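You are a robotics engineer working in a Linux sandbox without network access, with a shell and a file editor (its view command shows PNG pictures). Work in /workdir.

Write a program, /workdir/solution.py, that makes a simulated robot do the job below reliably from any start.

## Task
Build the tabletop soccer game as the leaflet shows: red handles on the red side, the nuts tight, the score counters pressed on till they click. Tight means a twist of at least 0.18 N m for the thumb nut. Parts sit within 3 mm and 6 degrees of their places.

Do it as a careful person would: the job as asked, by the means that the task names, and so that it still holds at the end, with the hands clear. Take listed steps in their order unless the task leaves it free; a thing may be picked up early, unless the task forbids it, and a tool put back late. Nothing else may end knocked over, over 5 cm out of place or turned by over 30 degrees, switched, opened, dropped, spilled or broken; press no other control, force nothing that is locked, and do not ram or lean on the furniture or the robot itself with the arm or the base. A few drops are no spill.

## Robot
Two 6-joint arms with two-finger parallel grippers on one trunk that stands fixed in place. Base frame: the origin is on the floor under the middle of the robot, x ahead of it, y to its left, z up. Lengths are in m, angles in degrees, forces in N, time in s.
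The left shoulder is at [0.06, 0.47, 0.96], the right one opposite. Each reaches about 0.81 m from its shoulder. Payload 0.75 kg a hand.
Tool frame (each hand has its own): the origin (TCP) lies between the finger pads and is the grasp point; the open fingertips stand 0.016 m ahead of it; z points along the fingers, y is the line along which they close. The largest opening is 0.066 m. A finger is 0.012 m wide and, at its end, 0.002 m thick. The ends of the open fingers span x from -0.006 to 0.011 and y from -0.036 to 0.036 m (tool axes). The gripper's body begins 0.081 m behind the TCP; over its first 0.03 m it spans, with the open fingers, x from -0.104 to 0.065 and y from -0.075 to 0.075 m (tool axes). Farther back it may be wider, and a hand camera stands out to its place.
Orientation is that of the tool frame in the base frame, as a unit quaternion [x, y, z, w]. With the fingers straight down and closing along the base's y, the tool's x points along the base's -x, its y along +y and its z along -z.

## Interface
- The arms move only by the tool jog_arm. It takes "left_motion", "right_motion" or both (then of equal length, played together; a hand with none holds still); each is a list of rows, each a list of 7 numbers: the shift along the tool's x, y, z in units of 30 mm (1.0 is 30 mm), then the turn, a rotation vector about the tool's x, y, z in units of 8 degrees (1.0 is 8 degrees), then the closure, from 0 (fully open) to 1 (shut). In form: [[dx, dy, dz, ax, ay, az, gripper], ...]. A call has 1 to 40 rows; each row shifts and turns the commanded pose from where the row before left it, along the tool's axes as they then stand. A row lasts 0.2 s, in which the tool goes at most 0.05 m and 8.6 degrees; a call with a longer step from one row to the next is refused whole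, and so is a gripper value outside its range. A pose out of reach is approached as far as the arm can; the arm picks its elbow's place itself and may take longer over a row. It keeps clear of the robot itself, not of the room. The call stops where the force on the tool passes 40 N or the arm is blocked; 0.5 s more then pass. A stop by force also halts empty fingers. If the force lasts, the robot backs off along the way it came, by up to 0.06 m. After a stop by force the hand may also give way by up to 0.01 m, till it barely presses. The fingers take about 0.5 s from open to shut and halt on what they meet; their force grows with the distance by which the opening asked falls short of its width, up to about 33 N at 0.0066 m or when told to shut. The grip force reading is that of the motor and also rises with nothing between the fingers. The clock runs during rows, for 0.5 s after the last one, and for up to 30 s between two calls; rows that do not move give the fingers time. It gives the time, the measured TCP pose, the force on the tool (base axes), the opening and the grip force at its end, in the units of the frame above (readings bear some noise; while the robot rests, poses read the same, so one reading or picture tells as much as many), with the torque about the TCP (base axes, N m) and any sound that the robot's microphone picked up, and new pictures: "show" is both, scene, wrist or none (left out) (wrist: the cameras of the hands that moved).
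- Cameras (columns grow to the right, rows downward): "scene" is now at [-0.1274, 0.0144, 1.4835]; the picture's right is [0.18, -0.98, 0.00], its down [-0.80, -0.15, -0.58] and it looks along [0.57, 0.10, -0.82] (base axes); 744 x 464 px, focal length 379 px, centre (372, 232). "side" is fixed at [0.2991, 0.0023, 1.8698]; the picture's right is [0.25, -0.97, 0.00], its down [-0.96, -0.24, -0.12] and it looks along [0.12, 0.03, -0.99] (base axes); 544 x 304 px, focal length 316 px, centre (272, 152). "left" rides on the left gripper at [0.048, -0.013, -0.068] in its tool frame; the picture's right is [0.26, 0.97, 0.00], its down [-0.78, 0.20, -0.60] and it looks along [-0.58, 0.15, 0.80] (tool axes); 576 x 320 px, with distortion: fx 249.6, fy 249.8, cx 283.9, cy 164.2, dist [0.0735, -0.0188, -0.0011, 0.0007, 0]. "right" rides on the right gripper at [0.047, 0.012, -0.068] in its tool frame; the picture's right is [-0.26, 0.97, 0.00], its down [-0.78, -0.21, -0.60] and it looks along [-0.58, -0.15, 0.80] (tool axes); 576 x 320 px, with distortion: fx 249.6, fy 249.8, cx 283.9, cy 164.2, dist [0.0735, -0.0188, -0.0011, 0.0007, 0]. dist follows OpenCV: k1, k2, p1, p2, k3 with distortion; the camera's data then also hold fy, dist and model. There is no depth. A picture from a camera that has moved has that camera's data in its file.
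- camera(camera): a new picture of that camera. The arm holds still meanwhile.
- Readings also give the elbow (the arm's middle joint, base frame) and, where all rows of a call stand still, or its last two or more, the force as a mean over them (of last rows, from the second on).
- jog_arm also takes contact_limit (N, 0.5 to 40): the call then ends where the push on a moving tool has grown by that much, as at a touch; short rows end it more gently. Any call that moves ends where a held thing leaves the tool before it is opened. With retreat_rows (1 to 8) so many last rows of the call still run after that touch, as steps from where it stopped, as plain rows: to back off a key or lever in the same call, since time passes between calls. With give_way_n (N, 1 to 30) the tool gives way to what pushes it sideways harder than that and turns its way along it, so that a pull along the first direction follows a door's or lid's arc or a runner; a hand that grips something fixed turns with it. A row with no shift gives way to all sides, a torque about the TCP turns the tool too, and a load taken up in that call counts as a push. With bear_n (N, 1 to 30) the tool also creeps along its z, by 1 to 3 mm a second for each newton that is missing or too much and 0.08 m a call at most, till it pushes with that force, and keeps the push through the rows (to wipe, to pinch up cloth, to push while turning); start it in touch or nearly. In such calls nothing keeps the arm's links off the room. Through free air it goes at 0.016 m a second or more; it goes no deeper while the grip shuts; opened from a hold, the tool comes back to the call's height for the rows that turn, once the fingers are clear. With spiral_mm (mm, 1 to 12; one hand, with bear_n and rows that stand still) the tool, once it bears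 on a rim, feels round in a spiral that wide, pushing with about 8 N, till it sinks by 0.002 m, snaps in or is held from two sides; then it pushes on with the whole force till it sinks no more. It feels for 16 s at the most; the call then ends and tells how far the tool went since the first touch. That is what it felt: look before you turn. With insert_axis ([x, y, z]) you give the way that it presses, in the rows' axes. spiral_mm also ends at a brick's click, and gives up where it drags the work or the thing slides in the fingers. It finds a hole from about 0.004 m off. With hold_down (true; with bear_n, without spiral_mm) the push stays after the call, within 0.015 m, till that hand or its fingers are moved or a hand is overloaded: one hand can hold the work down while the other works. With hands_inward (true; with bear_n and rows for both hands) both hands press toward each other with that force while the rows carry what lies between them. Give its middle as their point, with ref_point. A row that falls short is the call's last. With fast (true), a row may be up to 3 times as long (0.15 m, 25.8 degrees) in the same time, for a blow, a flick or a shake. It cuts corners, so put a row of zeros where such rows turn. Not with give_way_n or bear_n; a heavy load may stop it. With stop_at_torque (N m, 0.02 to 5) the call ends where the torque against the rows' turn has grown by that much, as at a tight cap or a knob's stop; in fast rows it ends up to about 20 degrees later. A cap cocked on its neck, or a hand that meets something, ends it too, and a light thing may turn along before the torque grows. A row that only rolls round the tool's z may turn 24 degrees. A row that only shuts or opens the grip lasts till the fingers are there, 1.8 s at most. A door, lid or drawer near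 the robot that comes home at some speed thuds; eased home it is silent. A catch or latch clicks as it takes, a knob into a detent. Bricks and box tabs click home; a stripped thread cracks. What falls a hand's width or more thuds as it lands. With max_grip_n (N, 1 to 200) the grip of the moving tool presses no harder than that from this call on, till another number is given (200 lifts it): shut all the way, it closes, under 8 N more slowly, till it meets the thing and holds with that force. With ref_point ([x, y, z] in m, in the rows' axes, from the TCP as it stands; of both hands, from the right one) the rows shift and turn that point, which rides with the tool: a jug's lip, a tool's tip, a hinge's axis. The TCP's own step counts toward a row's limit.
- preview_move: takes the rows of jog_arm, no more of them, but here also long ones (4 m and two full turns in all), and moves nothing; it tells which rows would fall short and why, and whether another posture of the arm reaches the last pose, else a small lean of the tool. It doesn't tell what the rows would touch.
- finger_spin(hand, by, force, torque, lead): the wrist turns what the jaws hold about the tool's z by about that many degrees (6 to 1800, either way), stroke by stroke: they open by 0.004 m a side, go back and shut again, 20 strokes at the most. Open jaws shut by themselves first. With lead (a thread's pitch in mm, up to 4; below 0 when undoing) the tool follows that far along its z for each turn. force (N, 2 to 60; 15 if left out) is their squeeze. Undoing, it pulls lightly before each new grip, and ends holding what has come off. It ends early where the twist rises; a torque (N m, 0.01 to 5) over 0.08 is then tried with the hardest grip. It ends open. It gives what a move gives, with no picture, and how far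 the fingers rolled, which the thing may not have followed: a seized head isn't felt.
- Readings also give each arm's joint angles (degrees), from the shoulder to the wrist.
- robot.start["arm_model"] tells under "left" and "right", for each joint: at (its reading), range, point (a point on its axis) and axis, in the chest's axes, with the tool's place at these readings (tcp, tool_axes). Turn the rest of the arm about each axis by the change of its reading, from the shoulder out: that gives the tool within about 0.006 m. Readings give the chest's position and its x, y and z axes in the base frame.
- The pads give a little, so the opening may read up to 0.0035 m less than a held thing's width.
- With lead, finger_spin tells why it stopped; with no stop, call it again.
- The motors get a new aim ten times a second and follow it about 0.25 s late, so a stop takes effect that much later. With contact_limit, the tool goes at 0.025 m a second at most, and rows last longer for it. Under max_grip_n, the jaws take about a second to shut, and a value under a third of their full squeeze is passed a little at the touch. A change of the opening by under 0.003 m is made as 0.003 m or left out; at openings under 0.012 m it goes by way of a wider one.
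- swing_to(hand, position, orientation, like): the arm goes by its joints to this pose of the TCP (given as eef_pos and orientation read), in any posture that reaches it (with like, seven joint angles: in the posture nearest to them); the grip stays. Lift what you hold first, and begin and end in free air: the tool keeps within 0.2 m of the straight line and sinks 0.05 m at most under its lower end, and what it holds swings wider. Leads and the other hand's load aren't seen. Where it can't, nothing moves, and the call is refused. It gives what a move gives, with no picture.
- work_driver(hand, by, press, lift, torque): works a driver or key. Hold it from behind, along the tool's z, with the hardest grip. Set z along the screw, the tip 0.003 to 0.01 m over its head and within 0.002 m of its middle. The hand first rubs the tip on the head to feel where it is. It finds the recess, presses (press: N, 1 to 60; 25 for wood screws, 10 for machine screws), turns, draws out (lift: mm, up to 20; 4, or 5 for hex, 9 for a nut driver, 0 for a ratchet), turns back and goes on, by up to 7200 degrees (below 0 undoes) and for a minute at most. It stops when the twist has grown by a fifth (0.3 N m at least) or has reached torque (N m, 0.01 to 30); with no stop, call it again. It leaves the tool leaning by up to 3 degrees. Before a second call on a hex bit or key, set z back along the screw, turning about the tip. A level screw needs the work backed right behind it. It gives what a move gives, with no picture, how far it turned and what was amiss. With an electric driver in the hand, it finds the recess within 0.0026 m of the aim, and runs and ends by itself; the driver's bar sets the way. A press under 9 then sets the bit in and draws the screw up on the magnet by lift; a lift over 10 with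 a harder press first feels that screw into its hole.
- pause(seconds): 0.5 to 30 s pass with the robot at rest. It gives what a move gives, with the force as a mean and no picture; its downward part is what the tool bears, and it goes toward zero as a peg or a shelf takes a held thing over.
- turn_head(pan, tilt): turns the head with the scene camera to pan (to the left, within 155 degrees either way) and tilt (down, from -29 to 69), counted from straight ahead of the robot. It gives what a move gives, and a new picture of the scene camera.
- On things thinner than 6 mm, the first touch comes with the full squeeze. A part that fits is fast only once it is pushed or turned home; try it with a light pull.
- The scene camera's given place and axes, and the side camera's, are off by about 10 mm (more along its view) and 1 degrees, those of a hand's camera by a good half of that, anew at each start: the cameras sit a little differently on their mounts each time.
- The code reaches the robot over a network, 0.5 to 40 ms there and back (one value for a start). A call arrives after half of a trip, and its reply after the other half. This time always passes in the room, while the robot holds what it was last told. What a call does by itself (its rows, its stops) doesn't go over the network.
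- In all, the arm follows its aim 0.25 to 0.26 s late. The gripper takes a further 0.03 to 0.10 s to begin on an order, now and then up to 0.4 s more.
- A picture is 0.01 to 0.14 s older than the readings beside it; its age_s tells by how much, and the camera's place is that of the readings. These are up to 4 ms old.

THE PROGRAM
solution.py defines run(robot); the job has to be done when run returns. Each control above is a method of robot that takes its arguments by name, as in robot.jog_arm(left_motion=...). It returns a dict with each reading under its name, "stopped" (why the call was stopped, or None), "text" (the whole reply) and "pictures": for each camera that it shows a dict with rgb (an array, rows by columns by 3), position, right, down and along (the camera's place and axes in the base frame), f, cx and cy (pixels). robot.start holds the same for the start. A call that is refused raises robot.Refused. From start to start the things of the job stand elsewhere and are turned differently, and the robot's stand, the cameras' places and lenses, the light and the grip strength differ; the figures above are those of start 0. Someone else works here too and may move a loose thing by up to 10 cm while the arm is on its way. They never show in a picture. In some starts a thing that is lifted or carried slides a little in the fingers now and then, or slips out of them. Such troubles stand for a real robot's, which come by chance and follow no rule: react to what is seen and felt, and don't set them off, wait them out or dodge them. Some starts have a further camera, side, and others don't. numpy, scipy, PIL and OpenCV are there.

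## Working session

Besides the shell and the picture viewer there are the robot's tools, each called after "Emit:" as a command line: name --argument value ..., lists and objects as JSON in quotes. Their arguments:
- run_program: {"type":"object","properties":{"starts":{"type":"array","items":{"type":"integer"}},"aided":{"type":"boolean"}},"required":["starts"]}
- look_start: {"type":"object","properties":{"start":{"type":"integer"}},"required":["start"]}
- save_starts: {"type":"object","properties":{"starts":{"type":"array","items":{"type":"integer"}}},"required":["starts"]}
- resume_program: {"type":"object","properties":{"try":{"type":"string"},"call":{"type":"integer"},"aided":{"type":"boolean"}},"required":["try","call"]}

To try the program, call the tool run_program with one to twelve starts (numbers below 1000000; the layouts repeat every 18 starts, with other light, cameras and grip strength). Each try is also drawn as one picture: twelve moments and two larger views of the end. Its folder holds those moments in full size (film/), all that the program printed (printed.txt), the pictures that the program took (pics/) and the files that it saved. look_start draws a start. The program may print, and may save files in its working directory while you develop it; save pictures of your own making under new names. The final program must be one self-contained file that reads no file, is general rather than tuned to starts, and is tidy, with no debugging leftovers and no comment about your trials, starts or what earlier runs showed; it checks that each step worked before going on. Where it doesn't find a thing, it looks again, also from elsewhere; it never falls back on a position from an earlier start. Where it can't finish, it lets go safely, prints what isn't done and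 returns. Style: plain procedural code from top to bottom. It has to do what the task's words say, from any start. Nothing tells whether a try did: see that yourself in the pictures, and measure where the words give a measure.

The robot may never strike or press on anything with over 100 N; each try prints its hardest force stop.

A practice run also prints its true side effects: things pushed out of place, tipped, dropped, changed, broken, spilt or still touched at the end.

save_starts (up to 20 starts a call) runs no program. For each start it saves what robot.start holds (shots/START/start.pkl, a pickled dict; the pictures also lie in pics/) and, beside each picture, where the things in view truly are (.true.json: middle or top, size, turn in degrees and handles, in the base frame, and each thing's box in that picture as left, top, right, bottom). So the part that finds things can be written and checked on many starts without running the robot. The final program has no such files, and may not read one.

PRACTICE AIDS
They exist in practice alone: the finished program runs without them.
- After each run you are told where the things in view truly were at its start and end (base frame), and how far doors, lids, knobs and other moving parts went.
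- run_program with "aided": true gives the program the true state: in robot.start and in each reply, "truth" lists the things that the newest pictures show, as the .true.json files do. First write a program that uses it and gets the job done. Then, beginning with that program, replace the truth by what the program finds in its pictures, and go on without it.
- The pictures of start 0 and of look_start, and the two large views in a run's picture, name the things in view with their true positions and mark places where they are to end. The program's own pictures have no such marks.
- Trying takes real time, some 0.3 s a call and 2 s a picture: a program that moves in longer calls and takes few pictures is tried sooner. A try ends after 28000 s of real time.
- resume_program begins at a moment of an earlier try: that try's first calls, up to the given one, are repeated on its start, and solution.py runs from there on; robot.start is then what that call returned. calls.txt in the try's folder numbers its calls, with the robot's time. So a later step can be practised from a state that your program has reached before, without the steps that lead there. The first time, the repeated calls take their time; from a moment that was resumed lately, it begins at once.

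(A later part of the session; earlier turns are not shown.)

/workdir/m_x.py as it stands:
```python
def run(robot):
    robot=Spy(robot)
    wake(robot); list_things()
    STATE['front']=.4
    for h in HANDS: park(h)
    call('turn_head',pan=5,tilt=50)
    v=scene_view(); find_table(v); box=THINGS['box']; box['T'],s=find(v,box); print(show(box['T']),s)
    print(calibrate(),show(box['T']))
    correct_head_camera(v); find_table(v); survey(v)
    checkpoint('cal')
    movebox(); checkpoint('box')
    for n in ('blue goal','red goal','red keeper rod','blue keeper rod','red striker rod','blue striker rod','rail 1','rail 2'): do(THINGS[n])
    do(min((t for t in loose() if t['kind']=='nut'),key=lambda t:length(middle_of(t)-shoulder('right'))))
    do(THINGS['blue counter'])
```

```bash
cd /workdir; ls; wc -l src/*.py probe2.py m_x.py; cat mk.sh
```

```text
cache
cal14.pkl
dev.py
geo.py
m_box.py
m_x.py
main.py
mk.sh
mkcache.py
old
pics
probe2.py
runs
shapefit.py
shots
solution.py
src
start0
t.py
t_box.py
t_plan.py
t_survey.py
truth.py
util.py
v
vv.py
zoom.py
  140 src/a_geometry.py
  240 src/b_arms.py
  258 src/c_vision.py
  200 src/d_parts.py
  124 src/e_seeing.py
  188 src/f_moving.py
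   90 src/g_box.py
  142 src/h_planning.py
  106 src/i_handling.py
  167 src/j_fitting.py
   53 probe2.py
   14 m_x.py
 1722 total
cat src/*.py probe2.py ${1:-main.py} > solution.py
```

```bash
cd /workdir; cat src/a_geometry.py src/b_arms.py
```

```text
import cv2
import numpy as np
from scipy.optimize import least_squares
from scipy.spatial import ConvexHull
from scipy.spatial.transform import Rotation

MM = 0.001
DEG = np.pi / 180
UP = np.array([0.0, 0.0, 1.0])


# ---------------------------------------------------------------- poses (4 x 4 matrices, also in stacks)

def pose(p=(0, 0, 0), R=np.eye(3)):
    p, R = np.asarray(p, float), np.asarray(R, float)
    T = np.zeros(np.broadcast_shapes(p.shape[:-1], R.shape[:-2]) + (4, 4))
    T[..., :3, :3], T[..., :3, 3], T[..., 3, 3] = R, p, 1
    return T


def rotation(vector):
    vector = np.asarray(vector, float)
    return Rotation.from_rotvec(vector.reshape(-1, 3)).as_matrix().reshape(vector.shape[:-1] + (3, 3))


def turn(axis, degrees):
    """A pose that turns about 'x', 'y', 'z' or a unit vector."""
    axis = np.eye(3)["xyz".index(axis)] if isinstance(axis, str) else np.asarray(axis)
    return pose(R=rotation(np.asarray(degrees)[..., None] * DEG * axis))


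def shift(x=0.0, y=0.0, z=0.0):
    return pose(np.stack(np.broadcast_arrays(x, y, z), -1))


def inverse(T):
    R = np.swapaxes(T[..., :3, :3], -1, -2)
    return pose(-(R @ T[..., :3, 3:])[..., 0], R)


def apply(T, points):
    """Points (n x 3) under a pose, or under each pose of a stack."""
    points = np.asarray(points, float)
    if points.ndim == 1:
        return T[..., :3, :3] @ points + T[..., :3, 3]
    return points @ np.swapaxes(T[..., :3, :3], -1, -2) + T[..., None, :3, 3]


def turn_of(T):
    """The rotation vector of a pose, in degrees."""
    return Rotation.from_matrix(T[:3, :3]).as_rotvec() / DEG


def nudged(T, x):
    """T shifted by x[:3] (mm) and turned about its own origin by x[3:] (degrees), both in the outer axes."""
    x = np.asarray(x, float)
    return pose(T[..., :3, 3] + x[..., :3] * MM, rotation(x[..., 3:] * DEG) @ T[..., :3, :3])


def nudge_between(A, B):
    """The x for which nudged(A, x) is B."""
    return np.r_[(B[:3, 3] - A[:3, 3]) / MM, turn_of(B @ inverse(A))]


def yaw_of(T):
    return np.arctan2(T[..., 1, 0], T[..., 0, 0]) / DEG


def wrapped(degrees):
    return (degrees + 180) % 360 - 180


def length(v):
    return np.linalg.norm(v, axis=-1)


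def ramp(x, zero_at, one_at):
    return np.clip((x - zero_at) / (one_at - zero_at), 0, 1)


# ---------------------------------------------------------------- solids made of coloured convex pieces (mm)

def block(x0, x1, y0, y1, z0, z1):
    return np.array([[x, y, z] for x in (x0, x1) for y in (y0, y1) for z in (z0, z1)], float)


def prism(outline, axis, start, end):
    return np.array([np.insert(np.array(p, float), axis, t) for p in outline for t in (start, end)])


def lathe(profile, axis=2, at=(0, 0, 0), sides=16):
    """A turned piece; the profile lists (place along the axis, radius)."""
    angles = np.arange(sides) * 2 * np.pi / sides
    return np.array([np.insert([r * np.cos(a), r * np.sin(a)], axis, h) for h, r in profile for a in angles]) + at


def solid(pieces, step=2.0, rounding=0.0):
    """Face planes, corners and points along the edges of a list of (colour, corners). The edges of thick pieces are rounded."""
    planes, first, corners, marks = [], [], [], []
    for colour, points in pieces:
        points = np.asarray(points, float) * MM
        radius = rounding * MM * (colour != "other" and np.ptp(points, axis=0).min() > 2 * MM)
        hull = ConvexHull(points)
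        faces, face = np.unique(np.round(hull.equations, 6) + 0.0, axis=0, return_inverse=True)
        face = face.ravel()
        first.append(len(planes))
        planes += list(faces)
        corners.append(points[hull.vertices])
        for s, neighbours in enumerate(hull.neighbors):
            for j, t in enumerate(neighbours):
                n1, n2 = faces[face[s], :3], faces[face[t], :3]
                a, b = points[np.delete(hull.simplices[s], j)]
                span = length(b - a)
                if t > s and n1 @ n2 < 0.9999 and span > 0.5 * MM:
                    count = max(1, round(span / MM / step))
                    along = (np.arange(count)[:, None] + 0.5) / count
                    marks.append(np.c_[a + (b - a) * along, np.tile(np.r_[(b - a) / span, n1, n2, radius], (count, 1))])
    marks = np.vstack(marks)
    return dict(planes=np.array(planes, np.float32), first=np.array(first), corners=corners,
                colours=np.array([COLOURS.index(c) for c, _ in pieces] + [-1]),
                p=marks[:, :3], tangent=marks[:, 3:6], n1=marks[:, 6:9], n2=marks[:, 9:12], radius=marks[:, 12:])


def cast(model, C, rays):
    """Depth, colour and face normal met by camera rays; C is the solid's pose in the camera."""
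    planes = model["planes"]
    slope = planes[:, :3] @ (rays @ C[:3, :3]).T.astype(np.float32)
    slope[np.abs(slope) < 1e-9] = 1e-9
    t = -(planes[:, :3] @ inverse(C)[:3, 3] + planes[:, 3]).astype(np.float32)[:, None] / slope
    entries = np.where(slope < 0, t, -np.inf)
    near = np.maximum.reduceat(entries, model["first"])
    far = np.minimum.reduceat(np.where(slope > 0, t, np.inf), model["first"])
    near = np.where((near <= far) & (near > 0), near, np.inf)
    piece, depth = near.argmin(0), near.min(0)
    owner = np.searchsorted(model["first"], np.arange(len(planes)), "right") - 1
    face = np.where(owner[:, None] == piece, entries, -np.inf).argmax(0)
    return depth, model["colours"][np.where(np.isfinite(depth), piece, -1)], planes[face, :3]


COLOURS = ["red", "blue", "yellow", "green", "brown", "tan", "cream", "black", "other"]


# ---------------------------------------------------------------- the arms

TABLE = 0.74
HANDS = ("left", "right")
SIDE = {"left": 1, "right": -1}
OPEN = 0.066
UPPER_ARM, FOREARM, WRIST_TO_TCP = np.hypot(0.06, 0.3), 0.3, 0.2
ELBOW_BEND = np.arctan2(0.06, 0.3) / DEG

STATE = {}  # the robot, its last reply and what is known about the table
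ARMS = {}   # for each hand: the commanded pose, the grip, what it holds, and its calibration


def shoulder(hand):
    return np.array([0.06, 0.47 * SIDE[hand], 0.96])


def arm_pose(hand, q):
    """The tool's pose at the six moving joints' angles."""
    q = np.asarray(q, float)
    T = pose(shoulder(hand)) @ turn("z", q[..., 0]) @ turn("y", q[..., 1]) @ shift(0.06, 0, 0.3) @ turn("y", q[..., 2])
    return T @ shift(z=FOREARM) @ turn("z", q[..., 3]) @ turn("y", q[..., 4]) @ turn("z", q[..., 5]) @ shift(z=WRIST_TO_TCP)


def arm_joints(hand, T):
    """The joint angles for a pose of the tool; beyond reach, those of the stretched arm."""
    wrist = T[..., :3, 3] - WRIST_TO_TCP * T[..., :3, 2] - shoulder(hand)
    d = np.clip(length(wrist), 0.1, UPPER_ARM + FOREARM - 1e-6)
    swing = np.arctan2(wrist[..., 1], wrist[..., 0]) / DEG
    slope = np.arccos(wrist[..., 2] / length(wrist))
    upper = (slope - np.arccos((UPPER_ARM ** 2 + d * d - FOREARM ** 2) / (2 * UPPER_ARM * d))) / DEG - ELBOW_BEND
    fore = (slope + np.arccos((FOREARM ** 2 + d * d - UPPER_ARM ** 2) / (2 * FOREARM * d))) / DEG
    M = inverse(turn("z", swing) @ turn("y", fore)) @ T
    return np.stack([swing, upper, fore - upper, np.arctan2(M[..., 1, 2], M[..., 0, 2]) / DEG,
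                     np.arccos(M[..., 2, 2].clip(-1, 1)) / DEG, np.arctan2(M[..., 2, 1], -M[..., 2, 0]) / DEG], -1)


def strain(hand, T):
    """0 for a comfortable posture, more near the arm's limits, infinite beyond them."""
    q = arm_joints(hand, T)
    margins = np.stack([(64 - q[..., 1]) / 15, (q[..., 2] - 24) / 30, (165 - q[..., 2]) / 15, (115 - np.abs(q[..., 3])) / 40,
                        (q[..., 4] - 14) / 16, (120 - q[..., 4]) / 12, (166 - np.abs(q[..., 5])) / 25], -1)
    return np.where(margins.min(-1) > 0, np.square(1 - margins.clip(0, 1)).sum(-1), np.inf)


def call(control, **arguments):
    STATE["reply"] = getattr(STATE["robot"], control)(**arguments)
    return STATE["reply"]


def read_pose(hand):
    reply = STATE["reply"]
    return pose(reply[hand + "_eef_pos"], Rotation.from_quat(reply[hand + "_orientation"]).as_matrix())


def read_joints(hand):
    return arm_joints(hand, read_pose(hand))


def opening(hand):
    return STATE["reply"][hand + "_opening"]


def tool_pose(hand):
    """Where the tool truly is: the readings with the joints' calibrated offsets."""
    return arm_pose(hand, read_joints(hand) + ARMS[hand]["offsets"])


def joints_for(hand, T):
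    """The readings at which the tool truly is at T."""
    return arm_joints(hand, T) - ARMS[hand]["offsets"]


def lags(hand, q):
    """Reading minus command of each joint (friction and weight) while its angle grows, and while it shrinks."""
    out = length(apply(arm_pose(hand, q), [0, 0, -0.1])[:2] - shoulder(hand)[:2])
    usual = [[-0.16, 0.2, -0.2, -0.3, -0.15, -0.2], [0.24, 0.2 + 4.4 * out, 0.95, 0.22, 0.4, 0.25]]
    return usual + ARMS[hand]["trim"]


def commands_for(hand, path, rest):
    """Commands that lead each joint through its friction along the path; at rest they lie amid the dead band."""
    arm, commands = ARMS[hand], []
    for q in path:
        moving = np.abs(q - arm["planned"]) > 0.04
        arm["way"] = np.where(moving, np.sign(q - arm["planned"]), arm["way"])
        arm["planned"] = np.where(moving, q, arm["planned"])
        growing, shrinking = lags(hand, q)
        middle = arm["planned"] - (growing + shrinking) / 2
        commands.append(middle + arm["way"] * (shrinking - growing) / 2)
    if rest:
        commands += [commands[-1]] * 3 + [middle]
    return arm_pose(hand, commands)


def rows_between(A, B, count, closure):
    D = inverse(A) @ B
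    steps = [np.eye(4)] + [pose(D[:3, 3] * k / count, rotation(turn_of(D) * DEG * k / count)) for k in range(1, count + 1)]
    steps = [inverse(a) @ b for a, b in zip(steps, steps[1:])]
    return [[*(S[:3, 3] / 0.03), *(turn_of(S) / 8), closure] for S in steps]


def lose_aim(hand):
    """After a control has moved the hand by itself, the command is only known to lie near the reading."""
    q = read_joints(hand)
    ARMS[hand].update(aim=arm_pose(hand, q - lags(hand, q).mean(0)), planned=q, way=np.zeros(6), lost=True)


def command(aims, **options):
    """Plays commanded poses, equally many for each hand given."""
    rows = {hand: [] for hand in aims}
    for step in zip(*aims.values()):
        moves = [inverse(ARMS[hand]["aim"]) @ T for hand, T in zip(aims, step)]
        only_roll = all(length(D[:3, 3]) + length(D[:2, 2]) < 1e-9 for D in moves)
        count = int(max(max(length(D[:3, 3]) / 0.045, length(turn_of(D)) / (16 if only_roll else 8)) for D in moves)) + 1
        for hand, T in zip(aims, step):
            rows[hand] += rows_between(ARMS[hand]["aim"], T, count, ARMS[hand]["closure"])
            ARMS[hand]["aim"] = T
    for first in range(0, len(rows[hand]), 40):
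        reply = call("jog_arm", **{hand + "_motion": rows[hand][first:first + 40] for hand in aims}, **options)
        if reply["stopped"] or "short" in reply["text"]:
            for hand in aims:
                lose_aim(hand)
            raise RuntimeError("the arm was stopped: %s" % (reply["stopped"] or "a row fell short"))


def follow(paths, rest=True, free=True):
    """Leads the hands along paths of joint readings. Free moves teach how far the joints lag."""
    before = {hand: read_joints(hand) for hand in paths}
    for hand in paths:
        if rest:
            ARMS[hand]["planned"] = before[hand]
    command({hand: commands_for(hand, path, rest) for hand, path in paths.items()})
    for hand, path in paths.items():
        arm = ARMS[hand]
        if free:
            miss = (read_joints(hand) - arm["planned"]).clip(-0.7, 0.7) * (np.abs(arm["planned"] - before[hand]) > 0.04)
            arm["trim"] = (arm["trim"] + miss * np.where(arm["way"] == [[1], [-1]], 0.7, 0.2)).clip(-2.5, 2.5)
        if rest:
            arm["way"] = np.zeros(6)


def eased(count):
    """Shares of a way that begin and end slowly."""
    u = np.arange(1, count + 1) / count
    return (u + u * u * (3 - 2 * u)) / 2


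def line(A, B, step=12 * MM):
    """Poses along the straight way from A to B."""
    x = nudge_between(A, B)
    return nudged(A, eased(int(max(length(x[:3]) * MM / step, length(x[3:]) / 4)) + 1)[:, None] * x)


def raised(T, height):
    return shift(z=height) @ T


def glide(hand, T, step=12 * MM, free=True):
    follow({hand: joints_for(hand, line(tool_pose(hand), T, step))}, free=free)


def settle(hand, T, within=0.7):
    """Brings the tool to T in free air, to within so many mm if it can."""
    for _ in range(4):
        glide(hand, T)
        miss = nudge_between(tool_pose(hand), T)
        if length(miss[:3]) < within and length(miss[3:]) < 0.4 * within:
            break


def feel(hand, z, give=2.5, step=1.5, first=0):
    """Lowers the tool to the height z in short steps, until it stays behind by about `give` mm (2 to 3 N each). Gives the mm left."""
    start, least = tool_pose(hand), np.inf
    ARMS[hand]["planned"] = read_joints(hand)
    trace = []  # DEV
    way = (start[2, 3] - z) / MM
    for down in np.linspace(min(max(first, step), way), way, int(max(way - max(first, step), 0) / step + 1.9)):
        follow({hand: [joints_for(hand, raised(start, -down * MM))]}, rest=False, free=False)
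        behind, push = (tool_pose(hand) - start)[2, 3] / MM + down, STATE["reply"][hand + "_ft_force"][2]
        trace.append("%.1f/%.0f" % (behind, push))  # DEV
        least = min(least, push, 3)
        if behind + np.clip((push - least) / 3, 0, 2.5) > give + 1.5:
            break
    print("    feel", *trace[-8:], "drift", nudge_between(start, tool_pose(hand))[:2].round(1))  # DEV
    return (tool_pose(hand)[2, 3] - z) / MM


def relax(hand):
    """Takes the push off the tool where it stands."""
    ARMS[hand].update(planned=read_joints(hand), way=np.zeros(6))
    follow({hand: [read_joints(hand)]}, rest=False, free=False)


def roll(hand, degrees):
    """Turns the wrist alone."""
    arm = ARMS[hand]
    command({hand: [arm["aim"] @ turn("z", angle) for angle in np.linspace(0, degrees, int(abs(degrees) / 90) + 2)[1:]]})
    arm["planned"] = arm["planned"] + [0, 0, 0, 0, 0, degrees]


def set_opening(hand, width, force=200):
    ARMS[hand]["closure"] = float(np.clip(1 - width / OPEN, 0, 1))
    command({hand: [ARMS[hand]["aim"]] * 4}, max_grip_n=force)


def regain_aim(hand):
    """In free air: tells the arm to be where it is, so that its command is known again."""
    if ARMS[hand]["lost"]:
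        q = read_joints(hand)
        T = arm_pose(hand, q - lags(hand, q).mean(0))
        call("swing_to", hand=hand, position=list(T[:3, 3]), orientation=list(Rotation.from_matrix(T[:3, :3]).as_quat()),
             like=list(STATE["reply"][hand + "_joint angles"]))
        ARMS[hand].update(aim=T, planned=q, lost=False)


def sweep(hand, A, B, fineness=1):
    """Joint angles along the way by the joints from tool pose A to B."""
    a, b = arm_joints(hand, A), arm_joints(hand, B)
    way = length(np.diff(arm_pose(hand, np.linspace(a, b, 9))[:, :3, 3], axis=0)).sum()
    return a + eased(int(fineness * max(way / 0.03, np.abs(b - a).max() / 6)) + 1)[:, None] * (b - a)


def pointing(heading, tilt, roll=0.0):
    """The tool's turn with the fingers leaning by `tilt` toward `heading`, then rolled about their own axis."""
    return turn("z", heading) @ turn("y", 180 - np.asarray(tilt)) @ turn("z", roll)


def wake(robot):
    STATE.clear()
    STATE.update(robot=robot, reply=robot.start)
    for hand in HANDS:
        lens = view_of(robot.start["pictures"][hand])
        mount = inverse(read_pose(hand)) @ lens["T"]
        ARMS[hand] = {"offsets": np.zeros(6), "trim": np.zeros((2, 6)), "given mount": mount, "mount": mount,
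                      "lens": dict(K=lens["K"], hidden=lens["hidden"]), "closure": 0.0, "holds": None}
        lose_aim(hand)
        regain_aim(hand)
```

```bash
cd /workdir; cat src/c_vision.py src/d_parts.py
```

```text
# ---------------------------------------------------------------- pictures

def view_of(picture):
    """A picture without distortion, with its camera's matrix K and given pose T."""
    K = np.array([[picture["f"], 0, picture["cx"]], [0, picture.get("fy", picture["f"]), picture["cy"]], [0, 0, 1.0]])
    rgb = picture["rgb"].astype(np.float32)
    hidden = np.zeros(rgb.shape[:2], bool)
    if "dist" in picture:
        u, v = cv2.initUndistortRectifyMap(K, np.array(picture["dist"]), None, K, rgb.shape[1::-1], cv2.CV_32F)
        rgb = cv2.remap(rgb, u, v, cv2.INTER_CUBIC, borderMode=cv2.BORDER_REPLICATE).clip(0, 255)
        hidden = (u < 2) | (v < 2) | (u > rgb.shape[1] - 3) | (v > rgb.shape[0] - 3)
    hidden[:2] = hidden[-2:] = hidden[:, :2] = hidden[:, -2:] = True
    left, _, right = np.linalg.svd(np.c_[picture["right"], picture["down"], picture["along"]])
    return dict(K=K, rgb=rgb, hidden=hidden, T=pose(picture["position"], left @ right), white=np.ones(3), layers={})


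def project(view, points):
    """Pixels of points in the camera's frame."""
    K = view["K"]
    return points[..., :2] / np.maximum(points[..., 2:], 1e-3) * K[[0, 1], [0, 1]] + K[:2, 2]


def rays_of(view, pixels):
    K, pixels = view["K"], np.asarray(pixels, float)
    return np.concatenate([(pixels - K[:2, 2]) / K[[0, 1], [0, 1]], np.ones(pixels.shape[:-1] + (1,))], -1)


def on_plane(view, pixels, z):
    """Where the pixels' rays meet the level plane at height z."""
    d = rays_of(view, pixels) @ view["T"][:3, :3].T
    return view["T"][:3, 3] + d * (z - view["T"][2, 3]) / np.minimum(d[..., 2:], -1e-3)


def at_pixels(image, pixels, *layer):
    u = np.clip(pixels[..., 0] + 0.5, 0, image.shape[-1] - 1).astype(int)
    v = np.clip(pixels[..., 1] + 0.5, 0, image.shape[-2] - 1).astype(int)
    return image[layer + (v, u)]


def between_pixels(image, pixels):
    pixels = pixels.astype(np.float32)
    return cv2.remap(image, pixels[..., 0], pixels[..., 1], cv2.INTER_LINEAR, borderMode=cv2.BORDER_REPLICATE)


def white_of(views):
    """A camera's colour cast, from the grey table top."""
    greys = [np.ones((20, 3))]
    for view in views:
        rgb = cv2.blur(view["rgb"], (5, 5))[::4, ::4]
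        spots = on_plane(view, np.mgrid[:view["rgb"].shape[0]:4, :view["rgb"].shape[1]:4][::-1].transpose(1, 2, 0), TABLE)
        top = rgb.max(2)
        grey = (top > 70) & (top < 245) & (rgb.min(2) > 0.72 * top) & ~view["hidden"][::4, ::4]
        grey &= (np.abs(spots[..., 0] - 0.55) < 0.25) & (np.abs(spots[..., 1]) < 0.6)
        greys.append(rgb[grey] / rgb[grey].mean(1, keepdims=True))
    return np.median(np.vstack(greys), 0)


def colour_maps(view):
    """For each of COLOURS, how much each pixel looks like it (0 to 1)."""
    rgb = cv2.GaussianBlur(view["rgb"], (0, 0), 0.6) / view["white"].astype(np.float32) / 255 + 0.01
    hue, sat, value = cv2.split(cv2.cvtColor(rgb, cv2.COLOR_RGB2HSV))
    hue = (hue + 60) % 360 - 60

    def band(a, b, c, d):
        return ramp(hue, a, b) * ramp(hue, d, c) * ramp(value, 0.06, 0.14)

    return [band(-30, -15, 8, 15) * ramp(sat, 0.35, 0.55),
            band(185, 200, 235, 255) * ramp(sat, 0.25, 0.42),
            band(35, 41, 60, 70) * ramp(sat, 0.52, 0.66),
            band(65, 85, 150, 170) * ramp(sat, 0.2, 0.38),
            band(8, 14, 27, 33) * ramp(sat, 0.4, 0.55),
            band(22, 29, 46, 56) * ramp(sat, 0.2, 0.32) * ramp(sat, 0.7, 0.58),
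            band(15, 28, 60, 75) * ramp(sat, 0.04, 0.1) * ramp(sat, 0.38, 0.26) * ramp(value, 0.22, 0.38),
            ramp(value, 0.42, 0.22) * ramp(sat * value, 0.11, 0.05),
            np.zeros_like(hue)]


def layers(view, blur):
    """The colour maps and the edge strength in eight directions (0 to 255), smeared over about `blur` pixels."""
    if 0 not in view["layers"]:
        smooth = cv2.GaussianBlur(np.sqrt(view["rgb"] + 10), (0, 0), 0.7)
        gx, gy = cv2.Sobel(smooth, -1, 1, 0) / 8, cv2.Sobel(smooth, -1, 0, 1) / 8
        xx, yy, xy = (gx * gx).sum(2), (gy * gy).sum(2), (gx * gy).sum(2)
        strength = ramp(np.sqrt(xx + yy), 0.12, 0.6)
        angle = np.arctan2(2 * xy, xx - yy) / 2
        maps = colour_maps(view) + [strength * np.cos(angle - k * np.pi / 8) ** 8 for k in range(8)]
        view["layers"][0] = [(255 * layer).astype(np.uint8) for layer in maps]
    if blur not in view["layers"]:
        shown = ~view["hidden"]
        gains = [1] * len(COLOURS) + [0.75 + 0.5 * blur] * 8
        view["layers"][blur] = np.array([cv2.convertScaleAbs(cv2.GaussianBlur(layer * shown, (0, 0), blur), alpha=gain) * shown
                                         for layer, gain in zip(view["layers"][0], gains)])
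    return view["layers"][blur]


def shade(view, mask, points, value):
    """Paints the convex shape of points (camera frame) into a mask."""
    if points[:, 2].min() > 0.01:
        cv2.fillConvexPoly(mask, cv2.convexHull(np.rint(project(view, points)).astype(np.int32)), value)


def in_sight(view, points, blockers):
    """Which points (camera frame) lie in the open picture and behind none of the blockers (solid, pose in the camera)."""
    clear = (points[:, 2] > 0.02) & ~at_pixels(view["hidden"], project(view, points))
    for model, C in blockers:
        if clear.any():
            clear[clear] = cast(model, C, points[clear] / points[clear, 2:])[0] > points[clear, 2] - 1.5 * MM
    return clear


def outline(view, model, C, blockers=(), most=500):
    """The solid's visible edge points: places (its own frame), normals in the picture, and the colours on both sides."""
    sight = model["p"] - inverse(C)[:3, 3]
    front1, front2 = (model["n1"] * sight).sum(1) < 0, (model["n2"] * sight).sum(1) < 0
    crease = (model["n1"] * model["n2"]).sum(1) < 0.75
    chosen = np.flatnonzero((front1 != front2) | (front1 & crease))
    chosen = chosen[in_sight(view, apply(C, model["p"][chosen]), ())]
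    if len(chosen) > 2 * most:
        chosen = chosen[np.linspace(0, len(chosen) - 1, 2 * most).astype(int)]
    points = apply(C, model["p"][chosen])
    pixels = project(view, points)
    along = project(view, points + model["tangent"][chosen] @ C[:3, :3].T * 1e-4) - pixels
    normals = np.c_[-along[:, 1], along[:, 0]] / (length(along)[:, None] + 1e-12)
    depth1, colour1, face1 = cast(model, C, rays_of(view, pixels - 0.25 * normals))
    depth2, colour2, face2 = cast(model, C, rays_of(view, pixels + 0.25 * normals))
    real = np.abs(np.minimum(depth1, depth2) - points[:, 2]) < MM + 0.006 * points[:, 2]
    real &= (colour1 != colour2) | ((face1 * face2).sum(1) < 0.75)
    real[real] = in_sight(view, points[real], blockers)
    p, tangent, n1, n2, radius = (model[key][chosen[real]] for key in ("p", "tangent", "n1", "n2", "radius"))
    outward = np.cross(tangent, sight[chosen[real]])
    outward = np.where((front1 != front2)[chosen[real], None], outward * (outward * (n1 + n2)).sum(1, keepdims=True), n1 + n2)
    inset = outward / (length(outward)[:, None] + 1e-15) - (n1 + n2) / (1 + (n1 * n2).sum(1, keepdims=True).clip(0, 1))
    return p + radius * inset, normals[real], colour1[real], colour2[real]


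def template(view, model, C, blockers=(), most=150):
    """Points of the solid (its own frame) with the layer that each should show, and weights."""
    places, normals, colour1, colour2 = outline(view, model, C, blockers, most)
    if len(places) < 8:
        return None
    points = apply(C, places)
    pixels = project(view, points)
    low, high = pixels.min(0), pixels.max(0)
    spots = rays_of(view, low + (high - low) * (np.arange(2 * most)[:, None] * [0.7548777, 0.5698403] % 1))
    depth, colour, _ = cast(model, C, spots)
    inner = (colour >= 0) & (colour != COLOURS.index("other"))
    spots, colour = spots[inner] * depth[inner, None], colour[inner]
    inner = in_sight(view, spots, blockers)
    spots, colour = spots[inner], colour[inner]
    border = colour1 != colour2
    direction = np.round(np.arctan2(normals[:, 1], normals[:, 0]) / (np.pi / 8)).astype(int) % 8
    edge_weight = np.where(border, 1, 0.4)
    parts = [(points, len(COLOURS) + direction, 0.5 * edge_weight / edge_weight.sum()),
             (spots, colour, np.full(len(spots), 0.3 / max(len(spots), 1)))]
    share = 0.2 / max(((colour1 >= 0) & border).sum() + ((colour2 >= 0) & border).sum(), 1)
    for own, side in ((colour1, -1), (colour2, 1)):
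        k = border & (own >= 0)
        for sign in (1, -1):
            beside = rays_of(view, pixels[k] + 1.5 * side * sign * normals[k]) * points[k, 2:]
            parts.append((beside, own[k], np.full(k.sum(), sign * share)))
    points, layer, weight = (np.concatenate(column) for column in zip(*parts))
    return apply(inverse(C), points), layer, weight


def rating(view, pattern, poses, blur):
    """How well the template fits at each pose (in the camera): about 0.8 for a clean match, 0.2 for none."""
    places, layer, weight = pattern
    stack = layers(view, blur)
    _, rows, columns = stack.shape
    lenses = ((view["K"] + [[0, 0, 0.5], [0, 0, 0.5], [0, 0, 0]]) @ poses[:, :3]).astype(np.float32)
    points = np.vstack([places.T, np.ones(len(places))]).astype(np.float32)
    fits = []
    for part in np.array_split(lenses, len(lenses) // 200 + 1):
        depth = np.maximum(part[:, 2] @ points, 1e-3)
        u = (part[:, 0] @ points / depth).clip(0, columns - 1).astype(np.int32)
        v = (part[:, 1] @ points / depth).clip(0, rows - 1).astype(np.int32)
        fits.append(stack.take(v * columns + u + (layer * rows * columns).astype(np.int32)) @ weight.astype(np.float32))
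    return np.concatenate(fits) / 255


def search(view, model, T, spread, blockers=(), tries=500, rounds=2):
    """The best matching pose near T; the matrix `spread` turns unit noise into nudges."""
    eye = inverse(view["T"])
    blockers = [(m, eye @ B) for m, B in blockers]
    random = np.random.default_rng(0)
    middle, cover, best = np.zeros(6), np.eye(6), 0.0
    scale = view["K"][0, 0] * MM / max((eye @ T)[2, 3], 0.05)
    blurs = [b for b in (8, 4, 2) if b <= 0.6 * scale * spread[0, 0]] + [1]
    for blur in blurs:
        pattern = template(view, model, eye @ nudged(T, spread @ middle), blockers)
        if pattern is None:
            return T, 0.0
        for _ in range(rounds):
            x = middle + random.standard_normal((tries, 6)) @ np.linalg.cholesky(cover).T
            x[0] = middle
            fit = rating(view, pattern, eye @ nudged(T, x @ spread.T), blur)
            top = np.argsort(0.002 * (x * x).sum(1) - fit)[:tries // 20]
            middle, best = x[top[0]], fit[top[0]]
            cover = 1.3 * (x[top] - middle).T @ (x[top] - middle) / len(top) + 0.1 * cover
    return nudged(T, spread @ middle), best


def nearest_edges(view, pixels, normals, colour1, colour2, reach):
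    """How far along its normal the picture's edge lies from each pixel, and how clear it is."""
    steps = np.arange(-reach - 1.5, reach + 1.51, 0.5)
    lines = pixels[:, None] + steps[:, None] * normals[:, None]
    sideways = np.c_[normals[:, 1], -normals[:, 0]][:, None]
    profile = sum(between_pixels(view["rgb"], lines + k * sideways) for k in (-1, 0, 1)) / 3
    change = length(profile[:, 4:] - profile[:, :-4])
    stack, steps = layers(view, 1), steps[2:-2]
    agreement = 0
    for colour, sign in ((colour1, -1), (colour2, 1)):
        shown = at_pixels(stack, lines, colour[:, None]) / 255 * ((colour >= 0) & (colour1 != colour2))[:, None]
        agreement = agreement + sign * (shown[:, 4:] - shown[:, :-4])
    peak = (change > np.roll(change, 1, 1)) & (change >= np.roll(change, -1, 1)) & (change > 8)
    peak[:, [0, -1]] = False
    peak &= ~at_pixels(view["hidden"], lines[:, 2:-2])
    merit = peak * np.sqrt(np.minimum(change, 80)) * np.exp(1.5 * agreement - (steps / reach) ** 2)
    row, best = np.arange(len(pixels)), merit.argmax(1).clip(1, len(steps) - 2)
    a, b, c = change[row, best - 1], change[row, best], change[row, best + 1]
    offset = steps[best] + 0.25 * (a - c) / np.minimum(a - 2 * b + c, -1e-6)
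    return offset, np.where(merit.max(1) > 0, np.minimum(b / 30, 1), 0)


def edge_terms(view, model, T, blockers, reach):
    """Edge offsets (pixels), their weights and how they change with a nudge of T."""
    eye = inverse(view["T"])
    places, normals, colour1, colour2 = outline(view, model, eye @ T, [(m, eye @ B) for m, B in blockers])
    if not len(places):
        return np.zeros((0, 6)), np.zeros(0), np.zeros(0)
    points = apply(eye @ T, places)
    pixels = project(view, points)
    offset, weight = nearest_edges(view, pixels, normals, colour1, colour2, reach)
    pull = np.c_[normals, -(normals * points[:, :2]).sum(1) / points[:, 2]] * view["K"][0, 0] / points[:, 2:]
    pull = pull @ eye[:3, :3]
    _, cell, crowd = np.unique((pixels // 6) @ [1, 4096], return_inverse=True, return_counts=True)
    weight = weight * np.where(colour1 == colour2, 0.5, 1) / crowd[cell]
    return np.c_[pull * MM, np.cross(places @ T[:3, :3].T, pull) * DEG], offset, weight


def refine(views, model, T, spread, blockers=(), expected=None, reaches=(3, 2, 1.5, 1.5)):
    """Fits the solid's edges to the pictures. Gives the pose, the share of edges met and the pose's information matrix."""
    expected = T if expected is None else expected
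    prior = np.linalg.inv(spread @ spread.T)
    for reach in reaches:
        J, offset, clarity = (np.concatenate(c) for c in zip(*[edge_terms(v, model, T, blockers, reach) for v in views]))
        if len(offset) < 8:
            return T, 0.0, prior
        x, back = np.zeros(6), nudge_between(T, expected)
        for width in (reach, 0.6 * reach, 0.4 * reach, 0.4 * reach):
            weight = 2 * clarity / (1 + ((offset - J @ x) / width) ** 2) ** 2
            information = J.T @ (J * weight[:, None]) + prior
            x = np.linalg.solve(information, J.T @ (weight * offset) + prior @ back)
        met = np.mean((np.abs(offset - J @ x) < 0.8) & (clarity > 0))
        T = nudged(T, x)
    return T, met, information


# ---------------------------------------------------------------- the parts of the game (mm)

def bead(radius, half_length, axis, at):
    return lathe([(half_length * np.sin(a), radius * np.cos(a)) for a in np.array([-70, -25, 25, 70]) * DEG], axis, at, 10)


def box_solid():
    """+x is the blue end and +y the blue side."""
    pieces = [("brown", block(-167, 167, -87, 87, 0, 10)), ("green", block(-125, 125, -75, 75, 9, 10.05)),
              ("other", block(-0.8, 0.8, -75, 75, 9, 10.1))]
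    for s, colour in ((1, "blue"), (-1, "red")):
        pieces += [("other", block(s * 87.5, s * 125, -35, 35, 9, 10.1)), (colour, block(s * 89, s * 123.5, -33.5, 33.5, 9, 10.15)),
                   (colour, block(-133, 133, s * 76, s * 87.1, 18, 40.5)), ("yellow", block(-137, 137, s * 75, s * 87, 10, 52))]
        cuts = [-137, -95, -32, 32, 95, 137]
        for k in range(5):
            left, right = k > 0, k < 4
            a, b = cuts[k] + 4.6 * left, cuts[k + 1] - 4.6 * right
            side = [(a, 51), (a, 62), (a + 3 * left, 68), (b - 3 * right, 68), (b, 62), (b, 51)]
            pieces.append(("yellow", prism(side, 1, s * 75, s * 87)))
        for t in (1, -1):
            pieces += [("yellow", block(s * a, s * b, t * c, t * d, 10, 68))
                       for a, b, c, d in ((125, 137, 41, 76), (125, 128.6, 36, 42), (133.4, 137, 36, 42))]
            pieces.append(("other", lathe([(67, 2.9), (87.6, 2.9), (89, 2.1)], at=(s * 125, t * 81, 0), sides=12)))
    return solid(pieces)


def goal_solid(colour):
    """Open toward -x, with a tongue on each side and two pegs on its roof."""
    pieces = [(colour, block(0, 38, -35, 35, 58, 64)), (colour, block(35, 38, -35, 35, 0, 63)),
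              ("other", block(34.8, 37, -31, 31, 0.05, 58))]
    for s in (1, -1):
        pieces += [(colour, block(0, 38, s * 31, s * 35, 0, 63)), (colour, block(4, 8, s * 34, s * 40, 0, 58)),
                   (colour, lathe([(63, 3), (70.5, 3), (71, 2.5)], at=(19, s * 17, 0), sides=12))]
    return solid(pieces, rounding=1)


def rod_solid(colour, players):
    """The shaft lies along y, with the handle at -y."""
    pieces = [("black", lathe([(-109, 4), (111, 4)], 1, sides=12)),
              (colour, lathe([(-108, 9.6), (-142, 10.3), (-151, 8.8), (-154, 5.8)], 1, sides=12))]
    pieces += [("black", lathe([(y - 4, 7), (y + 4, 7)], 1, sides=12)) for y in (-55, 55)]
    for y in players:
        pieces += [("other", bead(6, 6, 2, (0, y, 14))), (colour, block(-5.5, 5.5, y - 8, y + 8, -10, 9)),
                   ("other", block(-5.3, 5.3, y - 7.9, y + 7.9, -21, -9)), (colour, block(-2.7, 2.7, y - 4.5, y + 4.5, -34, -20)),
                   ("black", block(-4, 4, y - 6.5, y + 6.5, -42, -33))]
    return solid(pieces)


def rail_solid():
    return solid([("brown", block(-139, 139, -10, 10, 0, 12))]
                 + [("other", lathe([(-0.05, 3.9), (12.05, 3.9)], at=(x, 0, 0), sides=12)) for x in (-125, 125)], rounding=0.8)


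def nut_solid():
    return solid([("black", lathe([(4, 13.5), (15, 13.5)])), ("black", lathe([(0, 8), (5, 8)], sides=12)),
                  ("other", lathe([(-0.05, 3.4), (15.05, 3.4)], sides=12))])


def counter_solid(colour):
    pieces = [("cream", block(-8, 8, -30, 30, 0, 9))] + [(colour, bead(7.3, 4.2, 1, (0, k * 9.2, 20))) for k in range(-2, 3)]
    for s in (1, -1):
        pieces += [("cream", block(-8, 8, s * 26, s * 30, 8, 28)), ("other", lathe([(-0.05, 3.6), (9.05, 3.6)], at=(0, s * 17, 0), sides=10))]
    return solid(pieces)


def board_solid():
    return solid([("tan", block(-130, 130, -165, 165, 0, 8))] + [("tan", block(25, 125, y - 5, y + 5, 7, 16)) for y in (-75, 75)], 4)


def rack_solid():
    return solid([("tan", block(-115, 115, -150, 150, 0, 8))] + [("tan", block(-108, 108, y - 5, y + 5, 7, 64)) for y in (-71, 89)], 4)


def finger_section(z, width):
    """The corners of one finger's cross-section at this place along the tool, with the fingers `width` apart."""
    k = (16 - z) / 36
    return np.array([[x, width / MM / 2 + y, z] for x in (-2.5 - 12.4 * k, 7.5 + 7.5 * k) for y in (3.45 * k, min(1.5 + 15.8 * k, 42))])


def finger_pieces(width, back):
    return [("black", np.vstack([finger_section(16, width), finger_section(back, width)]) * [1, s, 1]) for s in (1, -1)]


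def resting(model, turns):
    """The poses in which the solid, turned in these ways, lies on the plane z = 0."""
    return [shift(z=-apply(R, np.vstack(model["corners"]))[:, 2].min()) @ R for R in turns]


THINGS = {}


def add_thing(name, kind, model, colour, anchor, grain, rests, **more):
    """A thing shows `colour` at its point `anchor`, and is searched for on a grid of `grain` mm. T is its pose, once seen."""
    corners = np.vstack(model["corners"])
    THINGS[name] = dict(name=name, kind=kind, model=model, colour=COLOURS.index(colour), anchor=np.array(anchor) * MM, grain=grain,
                        rests=rests, corners=corners, middle=(corners.min(0) + corners.max(0)) / 2, T=None, fitted=False, **more)


def list_things():
    THINGS.clear()
    level = np.eye(4)
    add_thing("box", "box", box_solid(), "green", (0, 0, 10), 12, [level])
    add_thing("board", "tray", board_solid(), "tan", (0, 0, 8), 14, [level])
    add_thing("rack", "tray", rack_solid(), "tan", (0, -110, 8), 14, [level])
    for colour in ("red", "blue"):
        model = goal_solid(colour)
        add_thing(colour + " goal", "goal", model, colour, (19, 0, 61), 6,
                  resting(model, [level, turn("y", 90), turn("y", -90), turn("x", 86), turn("x", -86)]))
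    for role, players in (("striker", (-30, 30)), ("keeper", (0,))):
        for colour in ("red", "blue"):
            model = rod_solid(colour, players)
            add_thing("%s %s rod" % (colour, role), "rod", model, colour, (0, -130, 0), 6,
                      [shift(z=50 * MM)] + resting(model, [turn("x", 14), turn("y", 90), turn("y", -90)]))
    for number in (1, 2):
        model = rail_solid()
        add_thing("rail %d" % number, "rail", model, "brown", (0, 0, 6), 6, resting(model, [level, turn("x", 90)]))
    for colour in ("red", "blue"):
        model = counter_solid(colour)
        add_thing(colour + " counter", "counter", model, colour, (0, 0, 20), 4, resting(model, [level, turn("y", 90), turn("y", 180)]))
    for number in (1, 2, 3, 4):
        model = nut_solid()
        add_thing("nut %d" % number, "nut", model, "black", (0, 0, 9), 4, resting(model, [turn("y", a) for a in (0, 42, 90, 180)]))


def middle_of(thing, T=None):
    return apply(thing["T"] if T is None else T, thing["middle"])


def levelled(T):
    return shift(*T[:2, 3], TABLE) @ turn("z", yaw_of(T))


def others(*but):
    """The things whose places on the table are known."""
    return [thing for thing in THINGS.values() if thing["T"] is not None and not any(thing is b for b in but)]


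def is_fixture(thing):
    return thing["fitted"] or thing["kind"] in ("box", "tray")


def fixtures(*but):
    return [thing for thing in others(*but) if is_fixture(thing)]


def loose(*but):
    return [thing for thing in others(*but) if not is_fixture(thing)]


def place_box(T):
    """Notes a new pose of the box, and of all that is fitted to it."""
    THINGS["box"]["T"] = T
    for thing in THINGS.values():
        if thing["fitted"]:
            thing["T"] = T @ thing["seat"]


def blockers(things):
    return [(thing["model"], thing["T"]) for thing in things]


def doubt(thing, T, mm):
    """A spread for the thing's pose (a matrix): shifts, and turns about its own axes, that move it by about `mm`."""
    radii = np.array([length(np.delete(thing["corners"] - thing["middle"], k, 1)).max() for k in range(3)])
    spread = np.eye(6) * mm
    spread[3:, 3:] = T[:3, :3] * np.minimum(mm * MM / radii / DEG, [20, 20, 0.1 if thing["kind"] == "nut" else 20])
    return spread


# ---------------------------------------------------------------- a map of heights over the table

CELL = 2 * MM
MAP_CORNER, MAP_SIZE = np.array([0.1, -0.8]), (400, 850)


def cells_of(points):
    index = np.rint((points[..., :2] - MAP_CORNER) / CELL).astype(int)
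    return index[..., 0].clip(0, MAP_SIZE[0] - 1), index[..., 1].clip(0, MAP_SIZE[1] - 1)


def heights_of(things):
    heights = np.full(MAP_SIZE, TABLE, np.float32)
    for thing in things:
        if thing.get("mapped") is not thing["T"]:
            i, j = cells_of(apply(thing["T"], thing["corners"]))
            patch = np.s_[i.min():i.max() + 1, j.min():j.max() + 1]
            spots = MAP_CORNER + CELL * np.moveaxis(np.mgrid[patch], 0, -1)
            above = np.r_[middle_of(thing)[:2], TABLE + 20]
            rays = np.c_[(spots.reshape(-1, 2) - above[:2]) / 20, -np.ones(spots[..., 0].size)]
            depth = cast(thing["model"], shift(*-above) @ thing["T"], rays)[0]
            thing.update(mapped=thing["T"], patch=patch, top=(above[2] - depth).reshape(spots.shape[:2]))
        heights[thing["patch"]] = np.maximum(heights[thing["patch"]], thing["top"])
    return heights


def widened(heights, mm):
    size = 2 * round(mm * MM / CELL) + 1
    return cv2.dilate(heights, cv2.getStructuringElement(cv2.MORPH_ELLIPSE, (size, size)))
```

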